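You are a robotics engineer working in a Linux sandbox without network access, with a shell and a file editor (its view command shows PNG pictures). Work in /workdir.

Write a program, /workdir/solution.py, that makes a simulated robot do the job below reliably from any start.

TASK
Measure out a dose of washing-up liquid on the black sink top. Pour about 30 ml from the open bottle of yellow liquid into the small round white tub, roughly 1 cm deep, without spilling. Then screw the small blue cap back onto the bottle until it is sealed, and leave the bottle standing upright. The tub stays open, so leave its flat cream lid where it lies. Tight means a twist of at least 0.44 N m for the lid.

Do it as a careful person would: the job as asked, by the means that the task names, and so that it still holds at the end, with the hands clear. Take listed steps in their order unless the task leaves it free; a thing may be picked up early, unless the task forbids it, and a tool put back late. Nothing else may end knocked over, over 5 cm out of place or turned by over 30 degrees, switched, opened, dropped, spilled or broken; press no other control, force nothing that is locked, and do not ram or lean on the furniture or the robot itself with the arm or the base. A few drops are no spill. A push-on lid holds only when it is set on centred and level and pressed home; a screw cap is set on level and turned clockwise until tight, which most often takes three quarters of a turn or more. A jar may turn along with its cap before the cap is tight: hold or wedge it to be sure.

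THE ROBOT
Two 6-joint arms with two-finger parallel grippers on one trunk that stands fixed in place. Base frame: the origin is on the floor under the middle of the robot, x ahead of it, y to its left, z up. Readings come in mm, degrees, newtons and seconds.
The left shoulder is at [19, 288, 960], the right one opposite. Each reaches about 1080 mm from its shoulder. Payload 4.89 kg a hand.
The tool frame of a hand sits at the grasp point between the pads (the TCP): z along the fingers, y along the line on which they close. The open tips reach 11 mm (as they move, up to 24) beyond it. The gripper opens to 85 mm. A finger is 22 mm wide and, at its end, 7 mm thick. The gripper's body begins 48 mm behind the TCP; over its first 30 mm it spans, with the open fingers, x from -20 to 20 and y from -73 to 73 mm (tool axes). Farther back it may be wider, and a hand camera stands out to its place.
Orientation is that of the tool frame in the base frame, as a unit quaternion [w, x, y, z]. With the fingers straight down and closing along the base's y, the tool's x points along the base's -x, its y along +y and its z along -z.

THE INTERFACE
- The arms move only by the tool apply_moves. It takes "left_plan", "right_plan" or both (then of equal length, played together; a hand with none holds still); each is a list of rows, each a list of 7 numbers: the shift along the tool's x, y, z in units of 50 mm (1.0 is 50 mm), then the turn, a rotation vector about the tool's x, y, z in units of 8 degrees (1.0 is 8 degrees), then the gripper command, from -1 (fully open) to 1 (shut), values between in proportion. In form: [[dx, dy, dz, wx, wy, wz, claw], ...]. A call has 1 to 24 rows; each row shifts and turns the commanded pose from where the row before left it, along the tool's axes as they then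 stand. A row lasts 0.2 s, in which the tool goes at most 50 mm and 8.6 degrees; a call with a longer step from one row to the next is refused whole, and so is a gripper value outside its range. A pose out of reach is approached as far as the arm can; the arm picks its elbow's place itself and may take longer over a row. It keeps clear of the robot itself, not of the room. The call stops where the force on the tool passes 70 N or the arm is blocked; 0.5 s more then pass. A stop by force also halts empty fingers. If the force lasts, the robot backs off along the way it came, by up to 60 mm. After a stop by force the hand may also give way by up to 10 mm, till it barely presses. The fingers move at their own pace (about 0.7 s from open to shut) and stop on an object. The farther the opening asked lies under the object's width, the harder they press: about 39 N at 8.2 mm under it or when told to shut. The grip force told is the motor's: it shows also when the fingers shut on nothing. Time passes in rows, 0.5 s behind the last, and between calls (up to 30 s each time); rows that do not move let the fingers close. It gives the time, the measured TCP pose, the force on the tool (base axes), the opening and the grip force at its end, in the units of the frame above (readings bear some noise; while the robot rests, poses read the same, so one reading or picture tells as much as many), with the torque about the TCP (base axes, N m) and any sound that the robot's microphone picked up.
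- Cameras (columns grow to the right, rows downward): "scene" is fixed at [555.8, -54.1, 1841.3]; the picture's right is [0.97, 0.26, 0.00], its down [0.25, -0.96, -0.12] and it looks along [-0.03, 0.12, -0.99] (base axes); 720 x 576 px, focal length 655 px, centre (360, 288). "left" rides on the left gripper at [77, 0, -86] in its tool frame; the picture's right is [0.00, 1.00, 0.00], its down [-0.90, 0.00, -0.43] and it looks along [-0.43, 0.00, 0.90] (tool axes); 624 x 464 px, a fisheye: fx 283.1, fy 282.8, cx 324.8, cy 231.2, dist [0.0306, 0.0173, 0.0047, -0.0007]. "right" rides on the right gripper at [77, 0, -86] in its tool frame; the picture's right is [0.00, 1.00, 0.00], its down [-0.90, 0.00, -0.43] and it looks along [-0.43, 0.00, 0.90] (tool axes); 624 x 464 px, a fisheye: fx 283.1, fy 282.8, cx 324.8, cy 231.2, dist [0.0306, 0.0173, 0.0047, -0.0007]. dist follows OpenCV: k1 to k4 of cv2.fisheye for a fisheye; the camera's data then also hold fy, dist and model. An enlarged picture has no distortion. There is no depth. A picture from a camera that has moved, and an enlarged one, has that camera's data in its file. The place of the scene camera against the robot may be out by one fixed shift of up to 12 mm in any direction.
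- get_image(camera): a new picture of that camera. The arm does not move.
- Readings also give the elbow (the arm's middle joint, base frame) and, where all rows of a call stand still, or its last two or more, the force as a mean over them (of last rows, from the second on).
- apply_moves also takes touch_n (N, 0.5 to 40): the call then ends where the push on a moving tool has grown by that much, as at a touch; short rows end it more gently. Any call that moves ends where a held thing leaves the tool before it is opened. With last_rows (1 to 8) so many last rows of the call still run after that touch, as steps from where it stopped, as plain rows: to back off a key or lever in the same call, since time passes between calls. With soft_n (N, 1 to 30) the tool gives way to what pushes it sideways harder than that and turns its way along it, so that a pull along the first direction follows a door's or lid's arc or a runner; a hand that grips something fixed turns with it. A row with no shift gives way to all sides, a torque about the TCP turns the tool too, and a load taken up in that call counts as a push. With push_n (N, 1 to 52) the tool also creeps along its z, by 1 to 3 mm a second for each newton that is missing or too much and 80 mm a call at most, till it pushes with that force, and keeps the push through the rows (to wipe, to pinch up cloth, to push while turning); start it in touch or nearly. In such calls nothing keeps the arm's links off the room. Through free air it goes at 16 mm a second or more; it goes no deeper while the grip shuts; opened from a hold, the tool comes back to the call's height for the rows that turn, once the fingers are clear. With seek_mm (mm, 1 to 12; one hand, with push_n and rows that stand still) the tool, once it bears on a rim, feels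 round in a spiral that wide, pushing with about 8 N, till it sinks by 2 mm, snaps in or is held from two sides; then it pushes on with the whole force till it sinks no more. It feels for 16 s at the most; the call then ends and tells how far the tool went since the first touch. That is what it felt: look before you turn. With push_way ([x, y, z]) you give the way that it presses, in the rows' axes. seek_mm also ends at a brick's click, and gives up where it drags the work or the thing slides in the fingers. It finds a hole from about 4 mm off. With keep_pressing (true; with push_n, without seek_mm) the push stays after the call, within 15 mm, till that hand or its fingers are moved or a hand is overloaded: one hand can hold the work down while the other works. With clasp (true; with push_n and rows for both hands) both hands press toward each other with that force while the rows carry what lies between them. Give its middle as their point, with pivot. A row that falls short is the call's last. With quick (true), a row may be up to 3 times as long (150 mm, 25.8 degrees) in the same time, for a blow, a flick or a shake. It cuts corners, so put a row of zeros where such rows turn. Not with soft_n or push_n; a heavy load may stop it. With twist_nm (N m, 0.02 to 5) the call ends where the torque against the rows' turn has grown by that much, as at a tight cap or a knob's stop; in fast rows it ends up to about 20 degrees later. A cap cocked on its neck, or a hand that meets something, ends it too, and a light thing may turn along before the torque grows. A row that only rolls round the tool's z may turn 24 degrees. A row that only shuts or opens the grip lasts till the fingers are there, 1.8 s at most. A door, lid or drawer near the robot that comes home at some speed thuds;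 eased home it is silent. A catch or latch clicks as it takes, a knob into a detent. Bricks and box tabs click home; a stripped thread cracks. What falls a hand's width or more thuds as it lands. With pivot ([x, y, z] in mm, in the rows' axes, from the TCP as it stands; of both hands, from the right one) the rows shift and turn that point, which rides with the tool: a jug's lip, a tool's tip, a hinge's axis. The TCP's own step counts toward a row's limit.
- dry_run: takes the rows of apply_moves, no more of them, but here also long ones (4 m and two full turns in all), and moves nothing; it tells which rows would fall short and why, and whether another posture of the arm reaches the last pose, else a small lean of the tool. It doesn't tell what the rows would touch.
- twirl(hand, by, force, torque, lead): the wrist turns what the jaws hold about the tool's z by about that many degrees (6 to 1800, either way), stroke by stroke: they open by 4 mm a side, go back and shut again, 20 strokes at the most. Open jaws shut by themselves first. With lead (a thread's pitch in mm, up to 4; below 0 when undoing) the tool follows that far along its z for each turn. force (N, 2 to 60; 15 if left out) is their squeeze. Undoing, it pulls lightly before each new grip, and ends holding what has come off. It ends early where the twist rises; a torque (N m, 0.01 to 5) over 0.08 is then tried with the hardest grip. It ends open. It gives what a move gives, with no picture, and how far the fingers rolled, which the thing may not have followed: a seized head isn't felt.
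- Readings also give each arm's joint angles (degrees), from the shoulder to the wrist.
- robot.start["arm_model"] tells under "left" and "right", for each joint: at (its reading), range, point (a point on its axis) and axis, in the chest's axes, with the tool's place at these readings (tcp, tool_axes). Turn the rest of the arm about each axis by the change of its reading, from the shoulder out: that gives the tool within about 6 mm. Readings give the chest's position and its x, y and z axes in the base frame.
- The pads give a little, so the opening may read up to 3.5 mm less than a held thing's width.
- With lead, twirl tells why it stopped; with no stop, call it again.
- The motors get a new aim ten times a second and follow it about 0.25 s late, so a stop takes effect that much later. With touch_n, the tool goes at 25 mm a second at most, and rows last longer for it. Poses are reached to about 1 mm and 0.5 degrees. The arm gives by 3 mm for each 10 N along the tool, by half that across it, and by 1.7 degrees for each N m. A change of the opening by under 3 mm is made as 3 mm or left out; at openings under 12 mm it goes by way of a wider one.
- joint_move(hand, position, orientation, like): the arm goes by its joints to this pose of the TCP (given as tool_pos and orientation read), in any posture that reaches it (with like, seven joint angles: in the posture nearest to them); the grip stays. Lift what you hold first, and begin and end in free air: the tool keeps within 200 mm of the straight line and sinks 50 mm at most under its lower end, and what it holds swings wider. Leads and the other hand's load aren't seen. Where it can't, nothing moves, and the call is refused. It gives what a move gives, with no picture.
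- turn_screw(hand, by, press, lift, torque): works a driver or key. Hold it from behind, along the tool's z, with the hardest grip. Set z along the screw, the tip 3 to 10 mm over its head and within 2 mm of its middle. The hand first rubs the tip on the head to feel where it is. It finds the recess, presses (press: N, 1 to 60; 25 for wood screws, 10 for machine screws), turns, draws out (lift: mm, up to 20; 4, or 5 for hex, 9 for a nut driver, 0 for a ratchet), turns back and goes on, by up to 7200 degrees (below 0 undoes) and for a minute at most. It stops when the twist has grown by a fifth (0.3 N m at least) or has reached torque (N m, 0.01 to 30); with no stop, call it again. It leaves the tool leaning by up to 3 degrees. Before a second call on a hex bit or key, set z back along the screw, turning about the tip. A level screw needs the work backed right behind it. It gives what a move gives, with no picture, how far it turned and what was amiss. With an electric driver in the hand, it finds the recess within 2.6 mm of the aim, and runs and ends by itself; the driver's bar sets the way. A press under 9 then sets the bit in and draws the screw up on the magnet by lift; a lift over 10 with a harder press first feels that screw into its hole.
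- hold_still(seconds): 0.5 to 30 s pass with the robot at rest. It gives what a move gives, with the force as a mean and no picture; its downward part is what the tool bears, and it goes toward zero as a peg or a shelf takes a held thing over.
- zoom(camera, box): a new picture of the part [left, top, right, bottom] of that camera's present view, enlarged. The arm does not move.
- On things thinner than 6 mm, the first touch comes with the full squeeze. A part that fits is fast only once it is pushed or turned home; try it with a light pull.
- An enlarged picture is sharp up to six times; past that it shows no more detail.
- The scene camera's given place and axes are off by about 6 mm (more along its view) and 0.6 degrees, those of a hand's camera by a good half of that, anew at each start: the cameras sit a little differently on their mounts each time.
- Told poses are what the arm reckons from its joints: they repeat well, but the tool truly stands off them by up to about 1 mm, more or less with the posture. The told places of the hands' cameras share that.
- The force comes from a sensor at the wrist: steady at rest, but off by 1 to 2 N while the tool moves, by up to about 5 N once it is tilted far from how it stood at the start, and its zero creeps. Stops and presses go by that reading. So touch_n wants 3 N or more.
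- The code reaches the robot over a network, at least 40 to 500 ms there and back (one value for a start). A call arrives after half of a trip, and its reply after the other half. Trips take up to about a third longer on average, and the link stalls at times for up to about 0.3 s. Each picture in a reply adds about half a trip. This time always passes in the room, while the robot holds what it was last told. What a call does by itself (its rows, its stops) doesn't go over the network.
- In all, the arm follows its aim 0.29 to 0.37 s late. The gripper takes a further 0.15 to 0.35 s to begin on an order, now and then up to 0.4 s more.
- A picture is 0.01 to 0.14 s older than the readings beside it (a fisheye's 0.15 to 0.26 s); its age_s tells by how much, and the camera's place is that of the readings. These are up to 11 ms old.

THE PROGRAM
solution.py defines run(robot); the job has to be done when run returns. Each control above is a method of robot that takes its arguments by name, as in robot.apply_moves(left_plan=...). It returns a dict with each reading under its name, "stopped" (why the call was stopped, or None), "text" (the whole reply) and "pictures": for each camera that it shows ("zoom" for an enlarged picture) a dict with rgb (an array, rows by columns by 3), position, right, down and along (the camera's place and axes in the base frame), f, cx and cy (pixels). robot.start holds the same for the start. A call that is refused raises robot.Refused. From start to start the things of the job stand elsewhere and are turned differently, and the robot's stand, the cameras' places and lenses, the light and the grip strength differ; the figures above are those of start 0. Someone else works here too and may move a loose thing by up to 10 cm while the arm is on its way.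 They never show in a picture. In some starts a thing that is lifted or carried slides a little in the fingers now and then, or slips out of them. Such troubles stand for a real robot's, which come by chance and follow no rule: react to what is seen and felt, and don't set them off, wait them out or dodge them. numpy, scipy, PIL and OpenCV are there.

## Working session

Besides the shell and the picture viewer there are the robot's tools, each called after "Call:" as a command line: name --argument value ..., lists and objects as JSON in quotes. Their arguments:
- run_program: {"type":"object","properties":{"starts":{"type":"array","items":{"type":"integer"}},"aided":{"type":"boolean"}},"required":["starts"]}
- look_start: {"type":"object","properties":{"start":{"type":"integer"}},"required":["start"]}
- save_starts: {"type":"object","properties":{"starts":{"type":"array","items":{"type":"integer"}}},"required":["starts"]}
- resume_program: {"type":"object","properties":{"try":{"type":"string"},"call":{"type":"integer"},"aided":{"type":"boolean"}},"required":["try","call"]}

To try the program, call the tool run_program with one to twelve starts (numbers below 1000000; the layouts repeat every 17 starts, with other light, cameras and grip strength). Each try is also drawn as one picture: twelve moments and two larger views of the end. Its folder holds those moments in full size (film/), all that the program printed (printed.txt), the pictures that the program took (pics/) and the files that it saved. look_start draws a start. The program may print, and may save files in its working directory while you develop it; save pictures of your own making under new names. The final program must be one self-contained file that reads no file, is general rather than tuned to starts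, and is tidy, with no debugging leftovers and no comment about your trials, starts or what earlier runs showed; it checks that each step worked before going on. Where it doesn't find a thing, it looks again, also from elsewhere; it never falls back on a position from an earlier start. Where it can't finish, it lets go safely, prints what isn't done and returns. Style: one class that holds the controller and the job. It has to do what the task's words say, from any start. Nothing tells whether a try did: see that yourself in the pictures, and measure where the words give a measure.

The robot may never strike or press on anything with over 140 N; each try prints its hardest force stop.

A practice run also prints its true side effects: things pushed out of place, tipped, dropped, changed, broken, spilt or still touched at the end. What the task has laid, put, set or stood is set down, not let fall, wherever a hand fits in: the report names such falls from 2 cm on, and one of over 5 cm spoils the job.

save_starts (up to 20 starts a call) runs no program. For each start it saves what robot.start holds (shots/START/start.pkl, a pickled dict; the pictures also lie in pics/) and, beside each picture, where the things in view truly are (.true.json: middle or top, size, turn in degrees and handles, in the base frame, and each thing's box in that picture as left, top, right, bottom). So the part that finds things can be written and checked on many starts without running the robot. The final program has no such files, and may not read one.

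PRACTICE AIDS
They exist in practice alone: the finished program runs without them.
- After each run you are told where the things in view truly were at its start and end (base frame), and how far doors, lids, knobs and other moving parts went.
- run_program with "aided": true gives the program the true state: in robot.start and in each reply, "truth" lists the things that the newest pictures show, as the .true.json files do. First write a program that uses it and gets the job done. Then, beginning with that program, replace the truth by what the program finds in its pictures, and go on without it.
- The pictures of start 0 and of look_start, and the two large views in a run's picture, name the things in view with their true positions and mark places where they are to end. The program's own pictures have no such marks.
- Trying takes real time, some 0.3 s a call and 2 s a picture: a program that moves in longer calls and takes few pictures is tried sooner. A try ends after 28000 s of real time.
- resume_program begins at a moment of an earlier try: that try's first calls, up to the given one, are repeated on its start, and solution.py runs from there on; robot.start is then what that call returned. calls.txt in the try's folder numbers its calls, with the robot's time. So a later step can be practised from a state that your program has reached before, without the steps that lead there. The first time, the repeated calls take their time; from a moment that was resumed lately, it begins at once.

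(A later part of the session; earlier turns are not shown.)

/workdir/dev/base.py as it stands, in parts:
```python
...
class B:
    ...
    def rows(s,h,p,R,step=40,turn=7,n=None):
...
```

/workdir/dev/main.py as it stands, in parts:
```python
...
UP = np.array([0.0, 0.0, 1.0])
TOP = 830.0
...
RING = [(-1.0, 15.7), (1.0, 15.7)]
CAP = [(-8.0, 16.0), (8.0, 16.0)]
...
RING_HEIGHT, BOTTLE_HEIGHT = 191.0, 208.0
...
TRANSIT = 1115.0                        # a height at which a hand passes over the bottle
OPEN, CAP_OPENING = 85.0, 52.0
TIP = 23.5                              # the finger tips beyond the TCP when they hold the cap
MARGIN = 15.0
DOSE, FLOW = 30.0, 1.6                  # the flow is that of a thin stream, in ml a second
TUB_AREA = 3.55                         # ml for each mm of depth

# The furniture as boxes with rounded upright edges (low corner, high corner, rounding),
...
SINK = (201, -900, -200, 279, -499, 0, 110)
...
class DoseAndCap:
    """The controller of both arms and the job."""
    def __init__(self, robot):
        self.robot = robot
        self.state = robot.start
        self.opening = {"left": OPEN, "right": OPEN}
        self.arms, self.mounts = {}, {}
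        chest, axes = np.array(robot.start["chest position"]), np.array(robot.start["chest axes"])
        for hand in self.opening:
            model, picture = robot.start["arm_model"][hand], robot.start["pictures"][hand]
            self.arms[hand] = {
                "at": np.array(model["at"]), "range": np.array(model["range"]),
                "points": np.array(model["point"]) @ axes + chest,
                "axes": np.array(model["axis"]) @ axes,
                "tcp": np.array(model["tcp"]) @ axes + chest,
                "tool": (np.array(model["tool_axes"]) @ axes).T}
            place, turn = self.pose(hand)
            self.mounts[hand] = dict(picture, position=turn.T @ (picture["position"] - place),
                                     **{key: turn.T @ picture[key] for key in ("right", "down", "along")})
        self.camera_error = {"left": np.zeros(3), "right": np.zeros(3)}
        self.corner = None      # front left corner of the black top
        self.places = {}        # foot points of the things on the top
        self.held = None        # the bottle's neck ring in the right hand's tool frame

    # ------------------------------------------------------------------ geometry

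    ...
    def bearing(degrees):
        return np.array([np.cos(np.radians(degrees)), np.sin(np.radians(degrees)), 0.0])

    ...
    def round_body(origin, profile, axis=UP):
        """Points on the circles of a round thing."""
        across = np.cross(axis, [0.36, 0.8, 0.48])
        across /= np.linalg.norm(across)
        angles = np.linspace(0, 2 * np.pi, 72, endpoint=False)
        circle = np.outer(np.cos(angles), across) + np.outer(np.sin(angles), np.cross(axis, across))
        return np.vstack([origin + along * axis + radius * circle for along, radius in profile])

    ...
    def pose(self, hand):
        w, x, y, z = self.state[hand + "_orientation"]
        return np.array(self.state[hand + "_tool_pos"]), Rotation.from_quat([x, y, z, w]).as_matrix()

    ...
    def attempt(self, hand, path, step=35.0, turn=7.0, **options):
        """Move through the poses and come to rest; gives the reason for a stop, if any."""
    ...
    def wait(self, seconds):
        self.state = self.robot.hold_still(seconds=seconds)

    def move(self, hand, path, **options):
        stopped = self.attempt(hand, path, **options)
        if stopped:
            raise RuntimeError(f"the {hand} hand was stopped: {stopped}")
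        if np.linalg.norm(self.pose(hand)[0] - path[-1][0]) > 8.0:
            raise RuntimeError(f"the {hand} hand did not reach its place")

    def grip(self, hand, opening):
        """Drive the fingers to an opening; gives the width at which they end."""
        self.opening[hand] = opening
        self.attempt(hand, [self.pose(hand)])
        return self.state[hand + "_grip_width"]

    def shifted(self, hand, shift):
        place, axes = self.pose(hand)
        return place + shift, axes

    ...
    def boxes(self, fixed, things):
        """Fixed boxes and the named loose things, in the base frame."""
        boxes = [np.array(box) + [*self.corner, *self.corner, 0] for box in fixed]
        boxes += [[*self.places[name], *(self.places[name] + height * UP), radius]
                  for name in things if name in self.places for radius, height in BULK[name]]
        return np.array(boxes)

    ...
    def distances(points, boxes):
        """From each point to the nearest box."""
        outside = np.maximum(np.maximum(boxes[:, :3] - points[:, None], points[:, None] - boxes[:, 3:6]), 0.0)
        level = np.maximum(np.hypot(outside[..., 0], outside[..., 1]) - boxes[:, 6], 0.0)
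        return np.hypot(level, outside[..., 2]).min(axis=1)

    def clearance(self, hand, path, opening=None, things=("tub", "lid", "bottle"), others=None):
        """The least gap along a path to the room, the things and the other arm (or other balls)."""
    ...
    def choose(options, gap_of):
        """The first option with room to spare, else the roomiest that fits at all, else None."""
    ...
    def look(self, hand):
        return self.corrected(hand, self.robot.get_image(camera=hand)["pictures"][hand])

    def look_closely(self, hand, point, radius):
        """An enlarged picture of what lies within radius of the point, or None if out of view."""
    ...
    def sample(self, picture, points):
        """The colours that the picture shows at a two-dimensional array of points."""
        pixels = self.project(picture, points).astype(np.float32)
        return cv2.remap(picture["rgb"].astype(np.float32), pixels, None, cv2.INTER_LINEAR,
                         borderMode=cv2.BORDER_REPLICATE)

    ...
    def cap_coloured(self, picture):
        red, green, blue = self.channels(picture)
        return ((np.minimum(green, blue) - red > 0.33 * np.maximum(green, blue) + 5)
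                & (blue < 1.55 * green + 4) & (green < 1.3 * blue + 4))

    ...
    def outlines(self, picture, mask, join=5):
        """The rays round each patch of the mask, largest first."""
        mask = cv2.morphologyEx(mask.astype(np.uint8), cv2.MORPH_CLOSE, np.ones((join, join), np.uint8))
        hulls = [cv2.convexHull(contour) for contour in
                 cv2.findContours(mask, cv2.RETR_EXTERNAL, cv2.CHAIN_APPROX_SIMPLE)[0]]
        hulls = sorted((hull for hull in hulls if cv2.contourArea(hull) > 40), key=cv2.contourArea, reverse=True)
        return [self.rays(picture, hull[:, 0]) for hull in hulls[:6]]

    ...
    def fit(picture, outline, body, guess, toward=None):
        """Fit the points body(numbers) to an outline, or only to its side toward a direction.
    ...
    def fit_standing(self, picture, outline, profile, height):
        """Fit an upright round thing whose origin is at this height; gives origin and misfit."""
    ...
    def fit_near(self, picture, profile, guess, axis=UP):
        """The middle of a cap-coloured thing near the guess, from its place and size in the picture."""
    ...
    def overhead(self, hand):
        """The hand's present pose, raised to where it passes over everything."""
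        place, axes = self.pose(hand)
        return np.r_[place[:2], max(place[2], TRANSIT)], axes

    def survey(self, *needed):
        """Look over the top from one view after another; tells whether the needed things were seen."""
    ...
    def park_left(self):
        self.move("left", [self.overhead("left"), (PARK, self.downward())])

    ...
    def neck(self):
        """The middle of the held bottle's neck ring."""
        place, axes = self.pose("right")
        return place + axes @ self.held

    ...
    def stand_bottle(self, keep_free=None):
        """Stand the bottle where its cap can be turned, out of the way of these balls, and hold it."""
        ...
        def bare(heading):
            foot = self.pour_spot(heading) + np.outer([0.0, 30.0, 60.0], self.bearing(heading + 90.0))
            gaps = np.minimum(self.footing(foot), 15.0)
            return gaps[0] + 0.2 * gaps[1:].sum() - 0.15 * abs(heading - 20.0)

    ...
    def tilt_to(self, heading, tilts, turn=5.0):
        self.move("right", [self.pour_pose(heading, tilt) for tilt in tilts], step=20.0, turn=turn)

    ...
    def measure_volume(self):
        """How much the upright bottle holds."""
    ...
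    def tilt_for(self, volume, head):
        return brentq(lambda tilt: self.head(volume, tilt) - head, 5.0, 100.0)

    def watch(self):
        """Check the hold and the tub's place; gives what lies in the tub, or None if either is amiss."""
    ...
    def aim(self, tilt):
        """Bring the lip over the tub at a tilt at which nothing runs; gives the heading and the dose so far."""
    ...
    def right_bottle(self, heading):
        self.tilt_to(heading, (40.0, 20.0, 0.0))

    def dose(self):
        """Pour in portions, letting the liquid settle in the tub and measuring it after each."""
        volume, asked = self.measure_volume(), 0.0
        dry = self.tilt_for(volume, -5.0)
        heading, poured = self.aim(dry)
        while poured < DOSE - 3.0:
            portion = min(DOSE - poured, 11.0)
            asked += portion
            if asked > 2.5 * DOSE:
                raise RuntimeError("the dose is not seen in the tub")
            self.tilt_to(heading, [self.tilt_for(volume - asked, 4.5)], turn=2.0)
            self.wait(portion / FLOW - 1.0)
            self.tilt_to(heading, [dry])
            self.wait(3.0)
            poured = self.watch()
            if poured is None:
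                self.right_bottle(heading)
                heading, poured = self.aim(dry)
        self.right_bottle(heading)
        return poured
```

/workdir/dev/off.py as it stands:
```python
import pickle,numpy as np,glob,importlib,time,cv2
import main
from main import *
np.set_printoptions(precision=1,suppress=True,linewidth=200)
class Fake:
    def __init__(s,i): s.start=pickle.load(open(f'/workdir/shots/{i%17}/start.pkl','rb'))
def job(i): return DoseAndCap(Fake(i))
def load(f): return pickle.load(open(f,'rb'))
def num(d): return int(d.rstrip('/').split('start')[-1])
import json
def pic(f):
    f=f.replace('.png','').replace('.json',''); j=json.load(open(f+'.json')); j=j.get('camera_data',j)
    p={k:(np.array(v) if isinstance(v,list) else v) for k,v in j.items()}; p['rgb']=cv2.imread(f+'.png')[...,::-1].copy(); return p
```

View /workdir/pics/a.png

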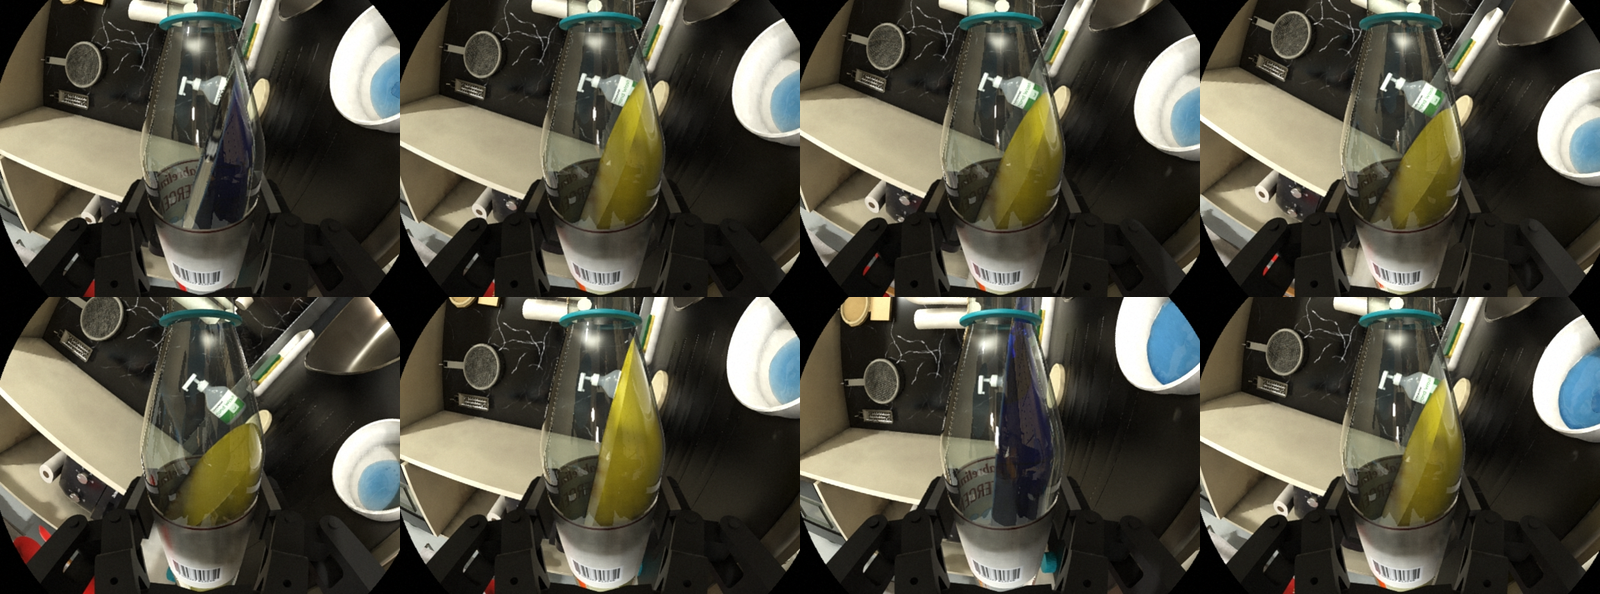

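```bash
cd /workdir/dev; python - <<'E'
s=open('main.py').read()
i=s.index('    def dose(self')
s=s[:i]+'''    def dose(self):
        """Pour in portions; after each, tilt well back, let the liquid settle and measure it in the tub."""
        volume, asked = self.measure_volume(), 0.0
        dry = self.tilt_for(volume, 0.0) - 11.0
        heading, poured = self.aim(dry)
        for _ in range(9):
            if poured >= DOSE - 3.0:
                break
            portion = min(DOSE - poured, 11.0)
            asked += portion
            steepest = self.tilt_for(volume - max(poured, 8.0) - portion, 7.0)
            self.tilt_to(heading, [min(self.tilt_for(volume - asked, 4.5), steepest)], turn=2.0)
            self.wait(portion / FLOW - 1.0)
            self.tilt_to(heading, [dry], turn=3.0)
            self.wait(3.0)
            poured = self.watch()
            if poured is None:
                self.right_bottle(heading)
                heading, poured = self.aim(dry)
        self.right_bottle(heading)
        if poured < DOSE - 3.0:
            raise RuntimeError("the dose is not seen in the tub")
        return poured
'''
open('main.py','w').write(s)
E
cat pk.py; ls ../runs/007_start2 ../runs/008_start2 | tr '\n' ' '; cat e7.py | head -70
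```

```text
import sys,pickle,cv2,numpy as np
# pk.py cols width a.pkl b.pkl ...
cols,w=int(sys.argv[1]),int(sys.argv[2]); ims=[]
for f in sys.argv[3:]:
    im=pickle.load(open(f,'rb'))[0]['rgb']; im=cv2.resize(im,(w,int(im.shape[0]*w/im.shape[1])),interpolation=cv2.INTER_AREA); ims.append(im)
H=max(i.shape[0] for i in ims); W=np.zeros((H*((len(ims)+cols-1)//cols),w*cols,3),np.uint8)
for j,i in enumerate(ims): W[H*(j//cols):H*(j//cols)+i.shape[0],w*(j%cols):w*(j%cols+1)]=i
cv2.imwrite('/workdir/pics/a.png',W[...,::-1])
../runs/007_start2: c0.pkl c0.png c00.pkl c00.png c2.pkl c2.png c30.pkl c30.png c31.pkl c31.png calls.txt far.pkl far.png film film.png g0.pkl g0.png g1.pkl g1.png g2.pkl g2.png g3.pkl g3.png g4.pkl g4.png g5.pkl g5.png g6.pkl g6.png pics pre.pkl pre.png pre0.pkl pre0.png printed.txt solution.py survey.pkl survey.png  ../runs/008_start2: c2.pkl c2.png c30.pkl c30.png c31.pkl c31.png c32.pkl c32.png c4.pkl c4.png calls.txt film film.png pics printed.txt solution.py def run(robot):
    b=B(robot); b.claw['right']=1
    def tr(tag,h):
        b.pic(h,tag); p,R=b.pose(h)
        for t in b.last['truth']:
            if t['name']=='lid' and t['size'][0]<40:
                b.cap=np.array(t['centre'])
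                print('##',tag,b.last['t'],'cap',R.T@(b.cap-p),t['tilt'],b.cap,b.last['left_grip_width'],b.last['left_grip_force'])
    cap=np.array([570,170,838]); bot=np.array([580,30,0])
    b.grip('left',1-2*30/85); tr('c2','left')
    for i,z in enumerate([880,960,1075]):
        b.move('left',[cap[0],cap[1],z],down(),step=20); tr(f'c3{i}','left')
    b.move('left',[bot[0],bot[1],1075],down(),step=20); tr('c4','left')
```

```bash
cd /workdir/dev; python - <<'E'
s=open('main.py').read()
def rep(a,b):
    global s
    assert s.count(a)>=1,a
    s=s.replace(a,b)
rep('''        self.held = None        # the bottle's neck ring in the right hand's tool frame
''','''        self.held = None        # the bottle's neck ring in the right hand's tool frame
        self.ring = None        # the standing bottle's neck ring, as the left hand finds it
''')
rep('MARGIN = 15.0\n','''MARGIN = 15.0
ON_RIM, SEATED, TIGHT = 25.0, 16.0, 13.0    # the cap's middle over the neck ring
TORQUE = 0.6                            # N m; the cap seals from 0.44 on
''')
s+='''
    # ------------------------------------------------------------------ the cap

    def way_to(self, pose):
        """A path of the left hand: straight to a pose that is near and turned alike, else over everything."""
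        place, axes = self.pose("left")
        if np.linalg.norm((pose[0] - place)[:2]) < 70.0 and np.trace(axes.T @ pose[1]) > 2.98:
            return [pose]
        return [self.overhead("left"), (np.r_[pose[0][:2], max(pose[0][2], TRANSIT)], pose[1]), pose]

    def go_left(self, poses):
        """Take the left hand to the first of these poses that has room; tells whether one had."""
        path = self.choose(map(self.way_to, poses), lambda path: self.clearance("left", path))
        if path is not None:
            self.move("left", path)
        return path is not None

    def over_neck(self, yaw=0.0):
        if not self.go_left([(self.ring + 55.0 * UP, self.downward(yaw))]):
            raise RuntimeError("there is no room over the bottle")
        return self.look_closely("left", self.ring + 8.0 * UP, 42.0)

    def locate_neck(self):
        """Look down on the ring from two sides, which gives both its place and the left camera's offset."""
        self.ring, rows, sights = self.neck(), [], []
        for yaw in (30.0, -50.0):
            seen = self.fit_near(self.over_neck(yaw), RING, self.ring)
            if seen is None:
                raise RuntimeError("the bottle's neck is not seen")
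            rows.append(np.column_stack([np.eye(3)[:, :2], -self.pose("left")[1]]))
            sights.append(seen - (TOP + RING_HEIGHT) * UP)
        solution = np.linalg.lstsq(np.vstack(rows), np.concatenate(sights), rcond=None)[0]
        self.ring = np.r_[solution[:2], TOP + RING_HEIGHT]
        self.camera_error["left"] += solution[2:]

    def cap_height(self, picture):
        """How high the cap sits over the ring, or None if the neck is bare."""
        ring = self.round_body(self.ring, RING)
        fits = []
        for outline in self.outlines(picture, self.cap_coloured(picture), 25):
            fits.append((self.fit(picture, outline, lambda lift: ring + 0.0 * lift, [0.0])[1], None))
            lift, misfit = self.fit(picture, outline, lambda lift: np.vstack(
                [ring, self.round_body(self.ring + lift * UP, CAP)]), [SEATED])
            fits.append((misfit, lift[0]))
        return min(fits, key=lambda entry: entry[0])[1] if fits else None

    def sight_cap(self):
        """The loose cap's middle and axis (which may point either way) and their picture, or None."""
        guess = self.places["cap"] + 12.0 * UP
        picture, fits = self.look_closely("left", guess, 55.0), []
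        for outline in self.outlines(picture, self.cap_coloured(picture), 15) if picture else []:
            middle, misfit = self.fit_standing(picture, outline, CAP, TOP + 8.0)
            if misfit > 5.0 or np.linalg.norm(middle - guess) > 45.0:
                continue
            fits.append((misfit, middle, UP))
            for turn in (0.0, 60.0, 120.0):
                (x, y, turn), misfit = self.fit(picture, outline, lambda lie: self.round_body(
                    np.r_[lie[:2], TOP + 16.0], CAP, self.bearing(lie[2])), np.r_[middle[:2], turn])
                fits.append((misfit, np.array([x, y, TOP + 16.0]), self.bearing(turn)))
        misfit, middle, axis = min(fits, key=lambda entry: entry[0], default=(np.inf, None, None))
        if misfit > 1.2:
            return None
        self.places["cap"] = np.r_[middle[:2], TOP]
        return middle, axis, picture

    def closed_end(self, middle, axis, picture):
        """The way from the cap's middle to its closed top; the open end shows a dark hollow."""
        facing = axis * np.sign(axis @ (picture["position"] - middle))
        radii = (3.0, 6.0, 9.0, 14.2, 15.0)
        face = self.round_body(middle, [(8.0, radius) for radius in radii], facing).reshape(len(radii), -1, 3)
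        light = self.sample(picture, face)[..., 1:].mean(axis=2)
        return -facing if np.median(light[:3]) < 0.7 * np.median(light[3:].max(axis=0)) else facing

    def inspect_cap(self):
        """The loose cap's middle and the way to its closed top, or None if there is no room to look."""
        def view(yaw, back):
            return self.places["cap"] + 95.0 * UP - back * self.bearing(yaw), self.downward(yaw)

        for _ in range(4):
            if "cap" not in self.places and not self.survey("cap"):
                break
            if not self.go_left(view(yaw, back) for back in (0.0, 60.0) for yaw in YAWS):
                return None
            sight = self.sight_cap()
            if sight is not None and sight[1][2] < 0.5:
                if not self.go_left(view(yaw, back) for back in (60.0, 20.0, 110.0) for yaw in self.yaws_along(sight[1])):
                    return None
                sight = self.sight_cap()
            if sight is not None:
                return sight[0], self.closed_end(*sight)
            del self.places["cap"]
        raise RuntimeError("the cap is not seen on the top")

    @staticmethod
    def yaws_along(axis, step=180):
        """The yaws that go with a level axis, nearest to straight ahead first."""
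        yaws = np.degrees(np.arctan2(axis[1], axis[0])) + np.arange(0, 360, step)
        return sorted((yaws + 180.0) % 360.0 - 180.0, key=abs)

    @staticmethod
    def cap_hold(lean, height, next_lean=None, next_height=None):
        """The cap's middle in the tool frame, so that the finger tips just clear the top.

        For a quarter turn they must clear it at both leans; otherwise the cap lies under the tips.
        """
        def downward(lean):
            return np.array([np.sin(np.radians(lean)), 0.0, np.cos(np.radians(lean))])

        def depth(lean, height):
            return (np.abs(downward(lean)) @ [11.0, 0.0, TIP] + 2.5 - height) * downward(lean)

        if next_lean is None:
            return depth(lean, height) + TIP * downward(lean + 90.0)[2] * downward(lean + 90.0)
        return depth(lean, height) + depth(next_lean, next_height)

    def cap_pose(self, middle, yaw, lean, hold):
        axes = self.downward(yaw, lean)
        return middle - axes @ hold, axes

    def way_to_cap(self, middle, *grasp):
        return self.way_to(self.cap_pose(middle + 35.0 * UP, *grasp)) + [self.cap_pose(middle, *grasp)]

    def pick_cap(self, middle, *grasp):
        """Look once more from close by, then grip the cap; tells whether it is held."""
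        self.grip("left", CAP_OPENING)
        self.move("left", self.way_to_cap(middle, *grasp)[:-1])
        sight = self.sight_cap()
        if sight is None or np.linalg.norm((sight[0] - middle)[:2]) > 15.0:
            return False
        middle = np.r_[sight[0][:2], middle[2]]
        self.move("left", self.way_to_cap(middle, *grasp), step=12.0)
        return 12.0 < self.grip("left", 0.0) < 35.0

    def carry_cap(self, path):
        """Tells whether the cap is still in the fingers at the path's end."""
        return not self.attempt("left", path, step=15.0, turn=5.0) and self.state["left_grip_width"] > 12.0

    def release_cap(self):
        self.grip("left", CAP_OPENING)
        self.move("left", [self.shifted("left", 40.0 * UP)], step=15.0)

    def shift_cap(self, middle, top):
        """Give the cap a quarter turn toward upright, or else lay it where there is more room.

        Tells whether there was a way to.
        """
        height, flat = middle[2] - TOP, abs(top[2]) > 0.5
        turns = []
        if top[2] < 0.5:
            for lean, next_lean in ((35.0, -55.0), (-55.0, 35.0)):
                hold = self.cap_hold(lean, height, next_lean, 24.0 - height)
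                yaws = YAWS if flat else self.yaws_along(-lean * top, 360)
                turns += [((yaw, lean, hold), next_lean, 24.0 - height) for yaw in yaws]
        moves = [((yaw, lean, self.cap_hold(lean, height)), lean, height)
                 for lean in (0.0, 15.0, -15.0, 30.0, -30.0) for yaw in (YAWS if flat else self.yaws_along(top, 90))]
        spots = self.corner + WORK_SPOTS
        spots = spots[self.distances(spots, self.boxes([SINK], ("tub", "lid"))) > 50.0]

        def ways(options, far):
            for grasp, next_lean, next_height in options:
                there = self.way_to_cap(middle, *grasp)
                if self.clearance("left", there, CAP_OPENING) < 3.0:
                    continue
                for spot in spots[np.linalg.norm(spots - middle, axis=1) > far]:
                    for yaw in YAWS[:4]:
                        yield grasp, there, [self.cap_pose(middle + 35.0 * UP, *grasp)] + [
                            self.cap_pose(spot + (next_height + lift) * UP, yaw, next_lean, grasp[2])
                            for lift in (35.0, 4.0)]

        for options, far in ((turns, 0.0), (moves, 25.0)):
            way = self.choose(ways(options, far), lambda way: self.clearance("left", way[1] + way[2], CAP_OPENING))
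            if way is not None:
                grasp, _, onward = way
                if self.pick_cap(middle, *grasp) and self.carry_cap(onward):
                    self.attempt("left", [self.shifted("left", -6.0 * UP)], step=2.0, touch_n=4.0)
                    self.places["cap"] = np.r_[(self.pose("left")[0] + self.pose("left")[1] @ grasp[2])[:2], TOP]
                self.release_cap()
                return True
        return False

    def bring_cap(self, middle):
        """Carry the upright cap, low for as long as can be, to the neck; tells whether there was a way to."""
        hold = self.cap_hold(0.0, 8.0)
        gap = (middle - self.ring) * [1.0, 1.0, 0.0]
        beside = np.r_[self.ring[:2], middle[2] + 30.0] + gap * min(110.0 / np.linalg.norm(gap), 1.0)
        over = self.ring + 76.0 * UP

        def onward(yaw):
            return [self.cap_pose(place, turn, 0.0, hold) for place, turn in (
                (middle + 30.0 * UP, yaw), (beside, yaw), (np.r_[beside[:2], over[2]], yaw), (over, np.clip(yaw, -50, 30)))]

        yaw = self.choose(YAWS, lambda yaw: self.clearance(
            "left", self.way_to_cap(middle, yaw, 0.0, hold) + onward(yaw), CAP_OPENING))
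        if yaw is None:
            return False
        if self.pick_cap(middle, yaw, 0.0, hold) and self.carry_cap(onward(yaw)):
            self.seat_cap(hold)
        self.release_cap()
        return True

    def seat_cap(self, hold):
        """See how the cap sits in the fingers, centre it over the neck and lower it on."""
        place, axes = self.pose("left")
        guess = place + axes @ hold
        middle = self.fit_near(self.look_closely("left", guess, 30.0), CAP, guess)
        offset = place - (guess if middle is None else middle)
        del self.places["cap"]
        if not self.carry_cap([(self.ring + (ON_RIM + 5.0) * UP + offset, axes)]):
            return
        self.attempt("left", [(self.ring + (SEATED - 3.0) * UP + offset, axes)], step=3.0, touch_n=4.0)
        if (self.pose("left")[0] - offset - self.ring)[2] > SEATED + 4.0:
            self.attempt("left", [self.pose("left")], push_n=8.0, seek_mm=5.0)

    def screw(self):
        """Turn the cap on the neck until the twist says that it is tight; tells whether it did."""
        self.grip("left", CAP_OPENING)
        self.move("left", [(self.ring + (SEATED + 17.0) * UP, self.pose("left")[1])], step=10.0)
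        self.state = self.robot.twirl(hand="left", by=720, lead=3.0, torque=TORQUE)
        tight = "rose to the torque" in self.state["text"]
        self.release_cap()
        return tight

    def make_room(self):
        """Stand the bottle farther from the loose cap."""
        self.park_left()
        self.stand_bottle(np.array([[*(self.places["cap"] + lift * UP), 120.0] for lift in (60.0, 200.0)]))
        self.locate_neck()

    def close_bottle(self):
        """Bring the cap, in whatever way it lies, onto the neck and screw it tight."""
        self.stand_bottle()
        self.locate_neck()
        height = None
        for _ in range(14):
            if height is not None:
                tight = self.screw()
                height = self.cap_height(self.over_neck())
                if tight and height is not None and abs(height - TIGHT) < 1.5:
                    return
                continue
            lie = self.inspect_cap()
            if lie is not None and lie[1][2] > 0.5 and self.bring_cap(lie[0]):
                height = self.cap_height(self.over_neck())
            elif lie is None or not self.shift_cap(*lie):
                self.make_room()
        raise RuntimeError("the cap could not be screwed tight")
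'''
rep('PARK = ','''YAWS = (-45, -15, -75, 15, 45, -105, 75, 105, -135)
WORK_SPOTS = np.array([(110, -20, 0), (110, -80, 0), (110, 40, 0), (160, -70, 0), (100, -150, 0), (170, -170, 0)])
PARK = ''')
open('main.py','w').write(s)
E
cat > t12.py <<'E'
from off import *
import copy
class R:
    def dry_run(s,**k): return {'text':''}
def ck(f):
    n,d,x=load(f); s=DoseAndCap.__new__(DoseAndCap); s.__dict__.update(d); s.robot=R(); s.ring=s.neck(); return s
if __name__=='__main__':
  for st in (14,5,11):
    s=ck(f'../runs/020_start{st}/ck_stood.pkl'); print(st,s.corner,s.ring-s.corner,s.heading(),{k:v-s.corner for k,v in s.places.items()})
    print(' neck',[round(s.clearance('left',s.way_to((s.ring+55*UP,s.downward(y))))) for y in (30,0,-50)])
    m=s.places['cap']+8*UP; hold=s.cap_hold(0,8)
    f=lambda g: '%.0f'%g
    print(' pick',[f(s.clearance('left',s.way_to_cap(m,y,0,hold),52)) for y in YAWS])
    for l,n in ((35,-55),(-55,35)):
        hold=s.cap_hold(l,8,n,16)
        for sp in WORK_SPOTS[:4]:
            m=s.corner+sp+8*UP; print(' turn',l,sp,hold,[f(s.clearance('left',s.way_to_cap(m,y,l,hold)+[s.cap_pose(m+8*UP,y,n,hold)],52)) for y in YAWS])
E
time python t12.py
```

```text
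14 [478. 178. 830.] [ 195.4 -149.2  191. ] 30.097884339881315 {'lid': array([ 295.2, -233.9,    0. ]), 'tub': array([  56., -304.,    0.]), 'cap': array([ 93. , -13.9,   0. ])}
 neck [10, 10, 10]
 pick ['-7', '-7', '-7', '-7', '-7', '-7', '-7', '-7', '-7']
 turn 35 [110 -20   0] [ 4.1  0.  21.6] ['-36', '-50', '-47', '-55', '-55', '-50', '-50', '-50', '-55']
 turn 35 [110 -80   0] [ 4.1  0.  21.6] ['-58', '-50', '-52', '-50', '-55', '-68', '-50', '-56', '-55']
 turn 35 [110  40   0] [ 4.1  0.  21.6] ['-50', '-54', '-55', '-55', '-55', '-50', '-50', '-55', '-55']
 turn 35 [160 -70   0] [ 4.1  0.  21.6] ['-31', '-50', '-50', '-50', '-55', '-51', '-55', '-50', '-55']
 turn -55 [110 -20   0] [-7.   0.  19.6] ['-37', '-inf', '-49', '-55', '-55', '-50', '-50', '-55', '-55']
 turn -55 [110 -80   0] [-7.   0.  19.6] ['-inf', '-inf', '-59', '-55', '-55', '-62', '-50', '-50', '-56']
 turn -55 [110  40   0] [-7.   0.  19.6] ['-50', '-55', '-55', '-55', '-55', '-50', '-55', '-55', '-55']
 turn -55 [160 -70   0] [-7.   0.  19.6] ['-inf', '-inf', '-inf', '-inf', '-55', '-56', '-55', '-50', '-55']
5 [468. 238. 830.] [ 195.6 -150.6  191. ] 29.74276398459362 {'tub': array([ 101., -360.,    0.]), 'lid': array([ 300. , -236.7,    0. ]), 'cap': array([ 93.5, -14. ,   0. ])}
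 neck [21, 21, 21]
 pick ['6', '6', '6', '6', '6', '6', '6', '-3', '6']
 turn 35 [110 -20   0] [ 4.1  0.  21.6] ['-36', '-50', '-41', '-55', '-55', '-50', '-50', '-49', '-55']
 turn 35 [110 -80   0] [ 4.1  0.  21.6] ['-58', '-50', '-53', '-50', '-55', '-70', '-50', '-57', '-55']
 turn 35 [110  40   0] [ 4.1  0.  21.6] ['-50', '-54', '-55', '-55', '-55', '-50', '-50', '-55', '-55']
 turn 35 [160 -70   0] [ 4.1  0.  21.6] ['-31', '-50', '-50', '-50', '-55', '-52', '-55', '-50', '-55']
 turn -55 [110 -20   0] [-7.   0.  19.6] ['-37', '-50', '-38', '-55', '-55', '-50', '-50', '-55', '-55']
 turn -55 [110 -80   0] [-7.   0.  19.6] ['-53', '-50', '-60', '-50', '-55', '-64', '-50', '-51', '-56']
 turn -55 [110  40   0] [-7.   0.  19.6] ['-50', '-55', '-55', '-55', '-55', '-50', '-55', '-55', '-55']
 turn -55 [160 -70   0] [-7.   0.  19.6] ['-inf', '-inf', '-52', '-55', '-55', '-57', '-55', '-50', '-55']
11 [522. 182. 830.] [ 201.1 -148.6  191. ] 29.92013198847602 {'lid': array([ 303.2, -231.6,    0. ]), 'tub': array([  52., -239.,    0.]), 'cap': array([ 98.9, -14.3,   0. ])}
 neck [9, 9, 9]
 pick ['-6', '-6', '-6', '-6', '-6', '-6', '-6', '-6', '-6']
 turn 35 [110 -20   0] [ 4.1  0.  21.6] ['-41', '-50', '-44', '-55', '-55', '-50', '-50', '-49', '-55']
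 turn 35 [110 -80   0] [ 4.1  0.  21.6] ['-53', '-50', '-53', '-50', '-55', '-68', '-50', '-57', '-55']
 turn 35 [110  40   0] [ 4.1  0.  21.6] ['-50', '-54', '-55', '-55', '-55', '-50', '-50', '-55', '-55']
 turn 35 [160 -70   0] [ 4.1  0.  21.6] ['-inf', '-inf', '-50', '-50', '-55', '-56', '-57', '-50', '-55']
 turn -55 [110 -20   0] [-7.   0.  19.6] ['-inf', '-inf', '-46', '-inf', '-55', '-50', '-50', '-55', '-55']
 turn -55 [110 -80   0] [-7.   0.  19.6] ['-inf', '-inf', '-inf', '-inf', '-55', '-63', '-50', '-51', '-55']
 turn -55 [110  40   0] [-7.   0.  19.6] ['-50', '-inf', '-55', '-55', '-55', '-50', '-55', '-55', '-55']
 turn -55 [160 -70   0] [-7.   0.  19.6] ['-inf', '-inf', '-inf', '-inf', '-55', '-58', '-55', '-50', '-55']
real	0m3.006s
user	0m3.033s
sys	0m0.068s
```

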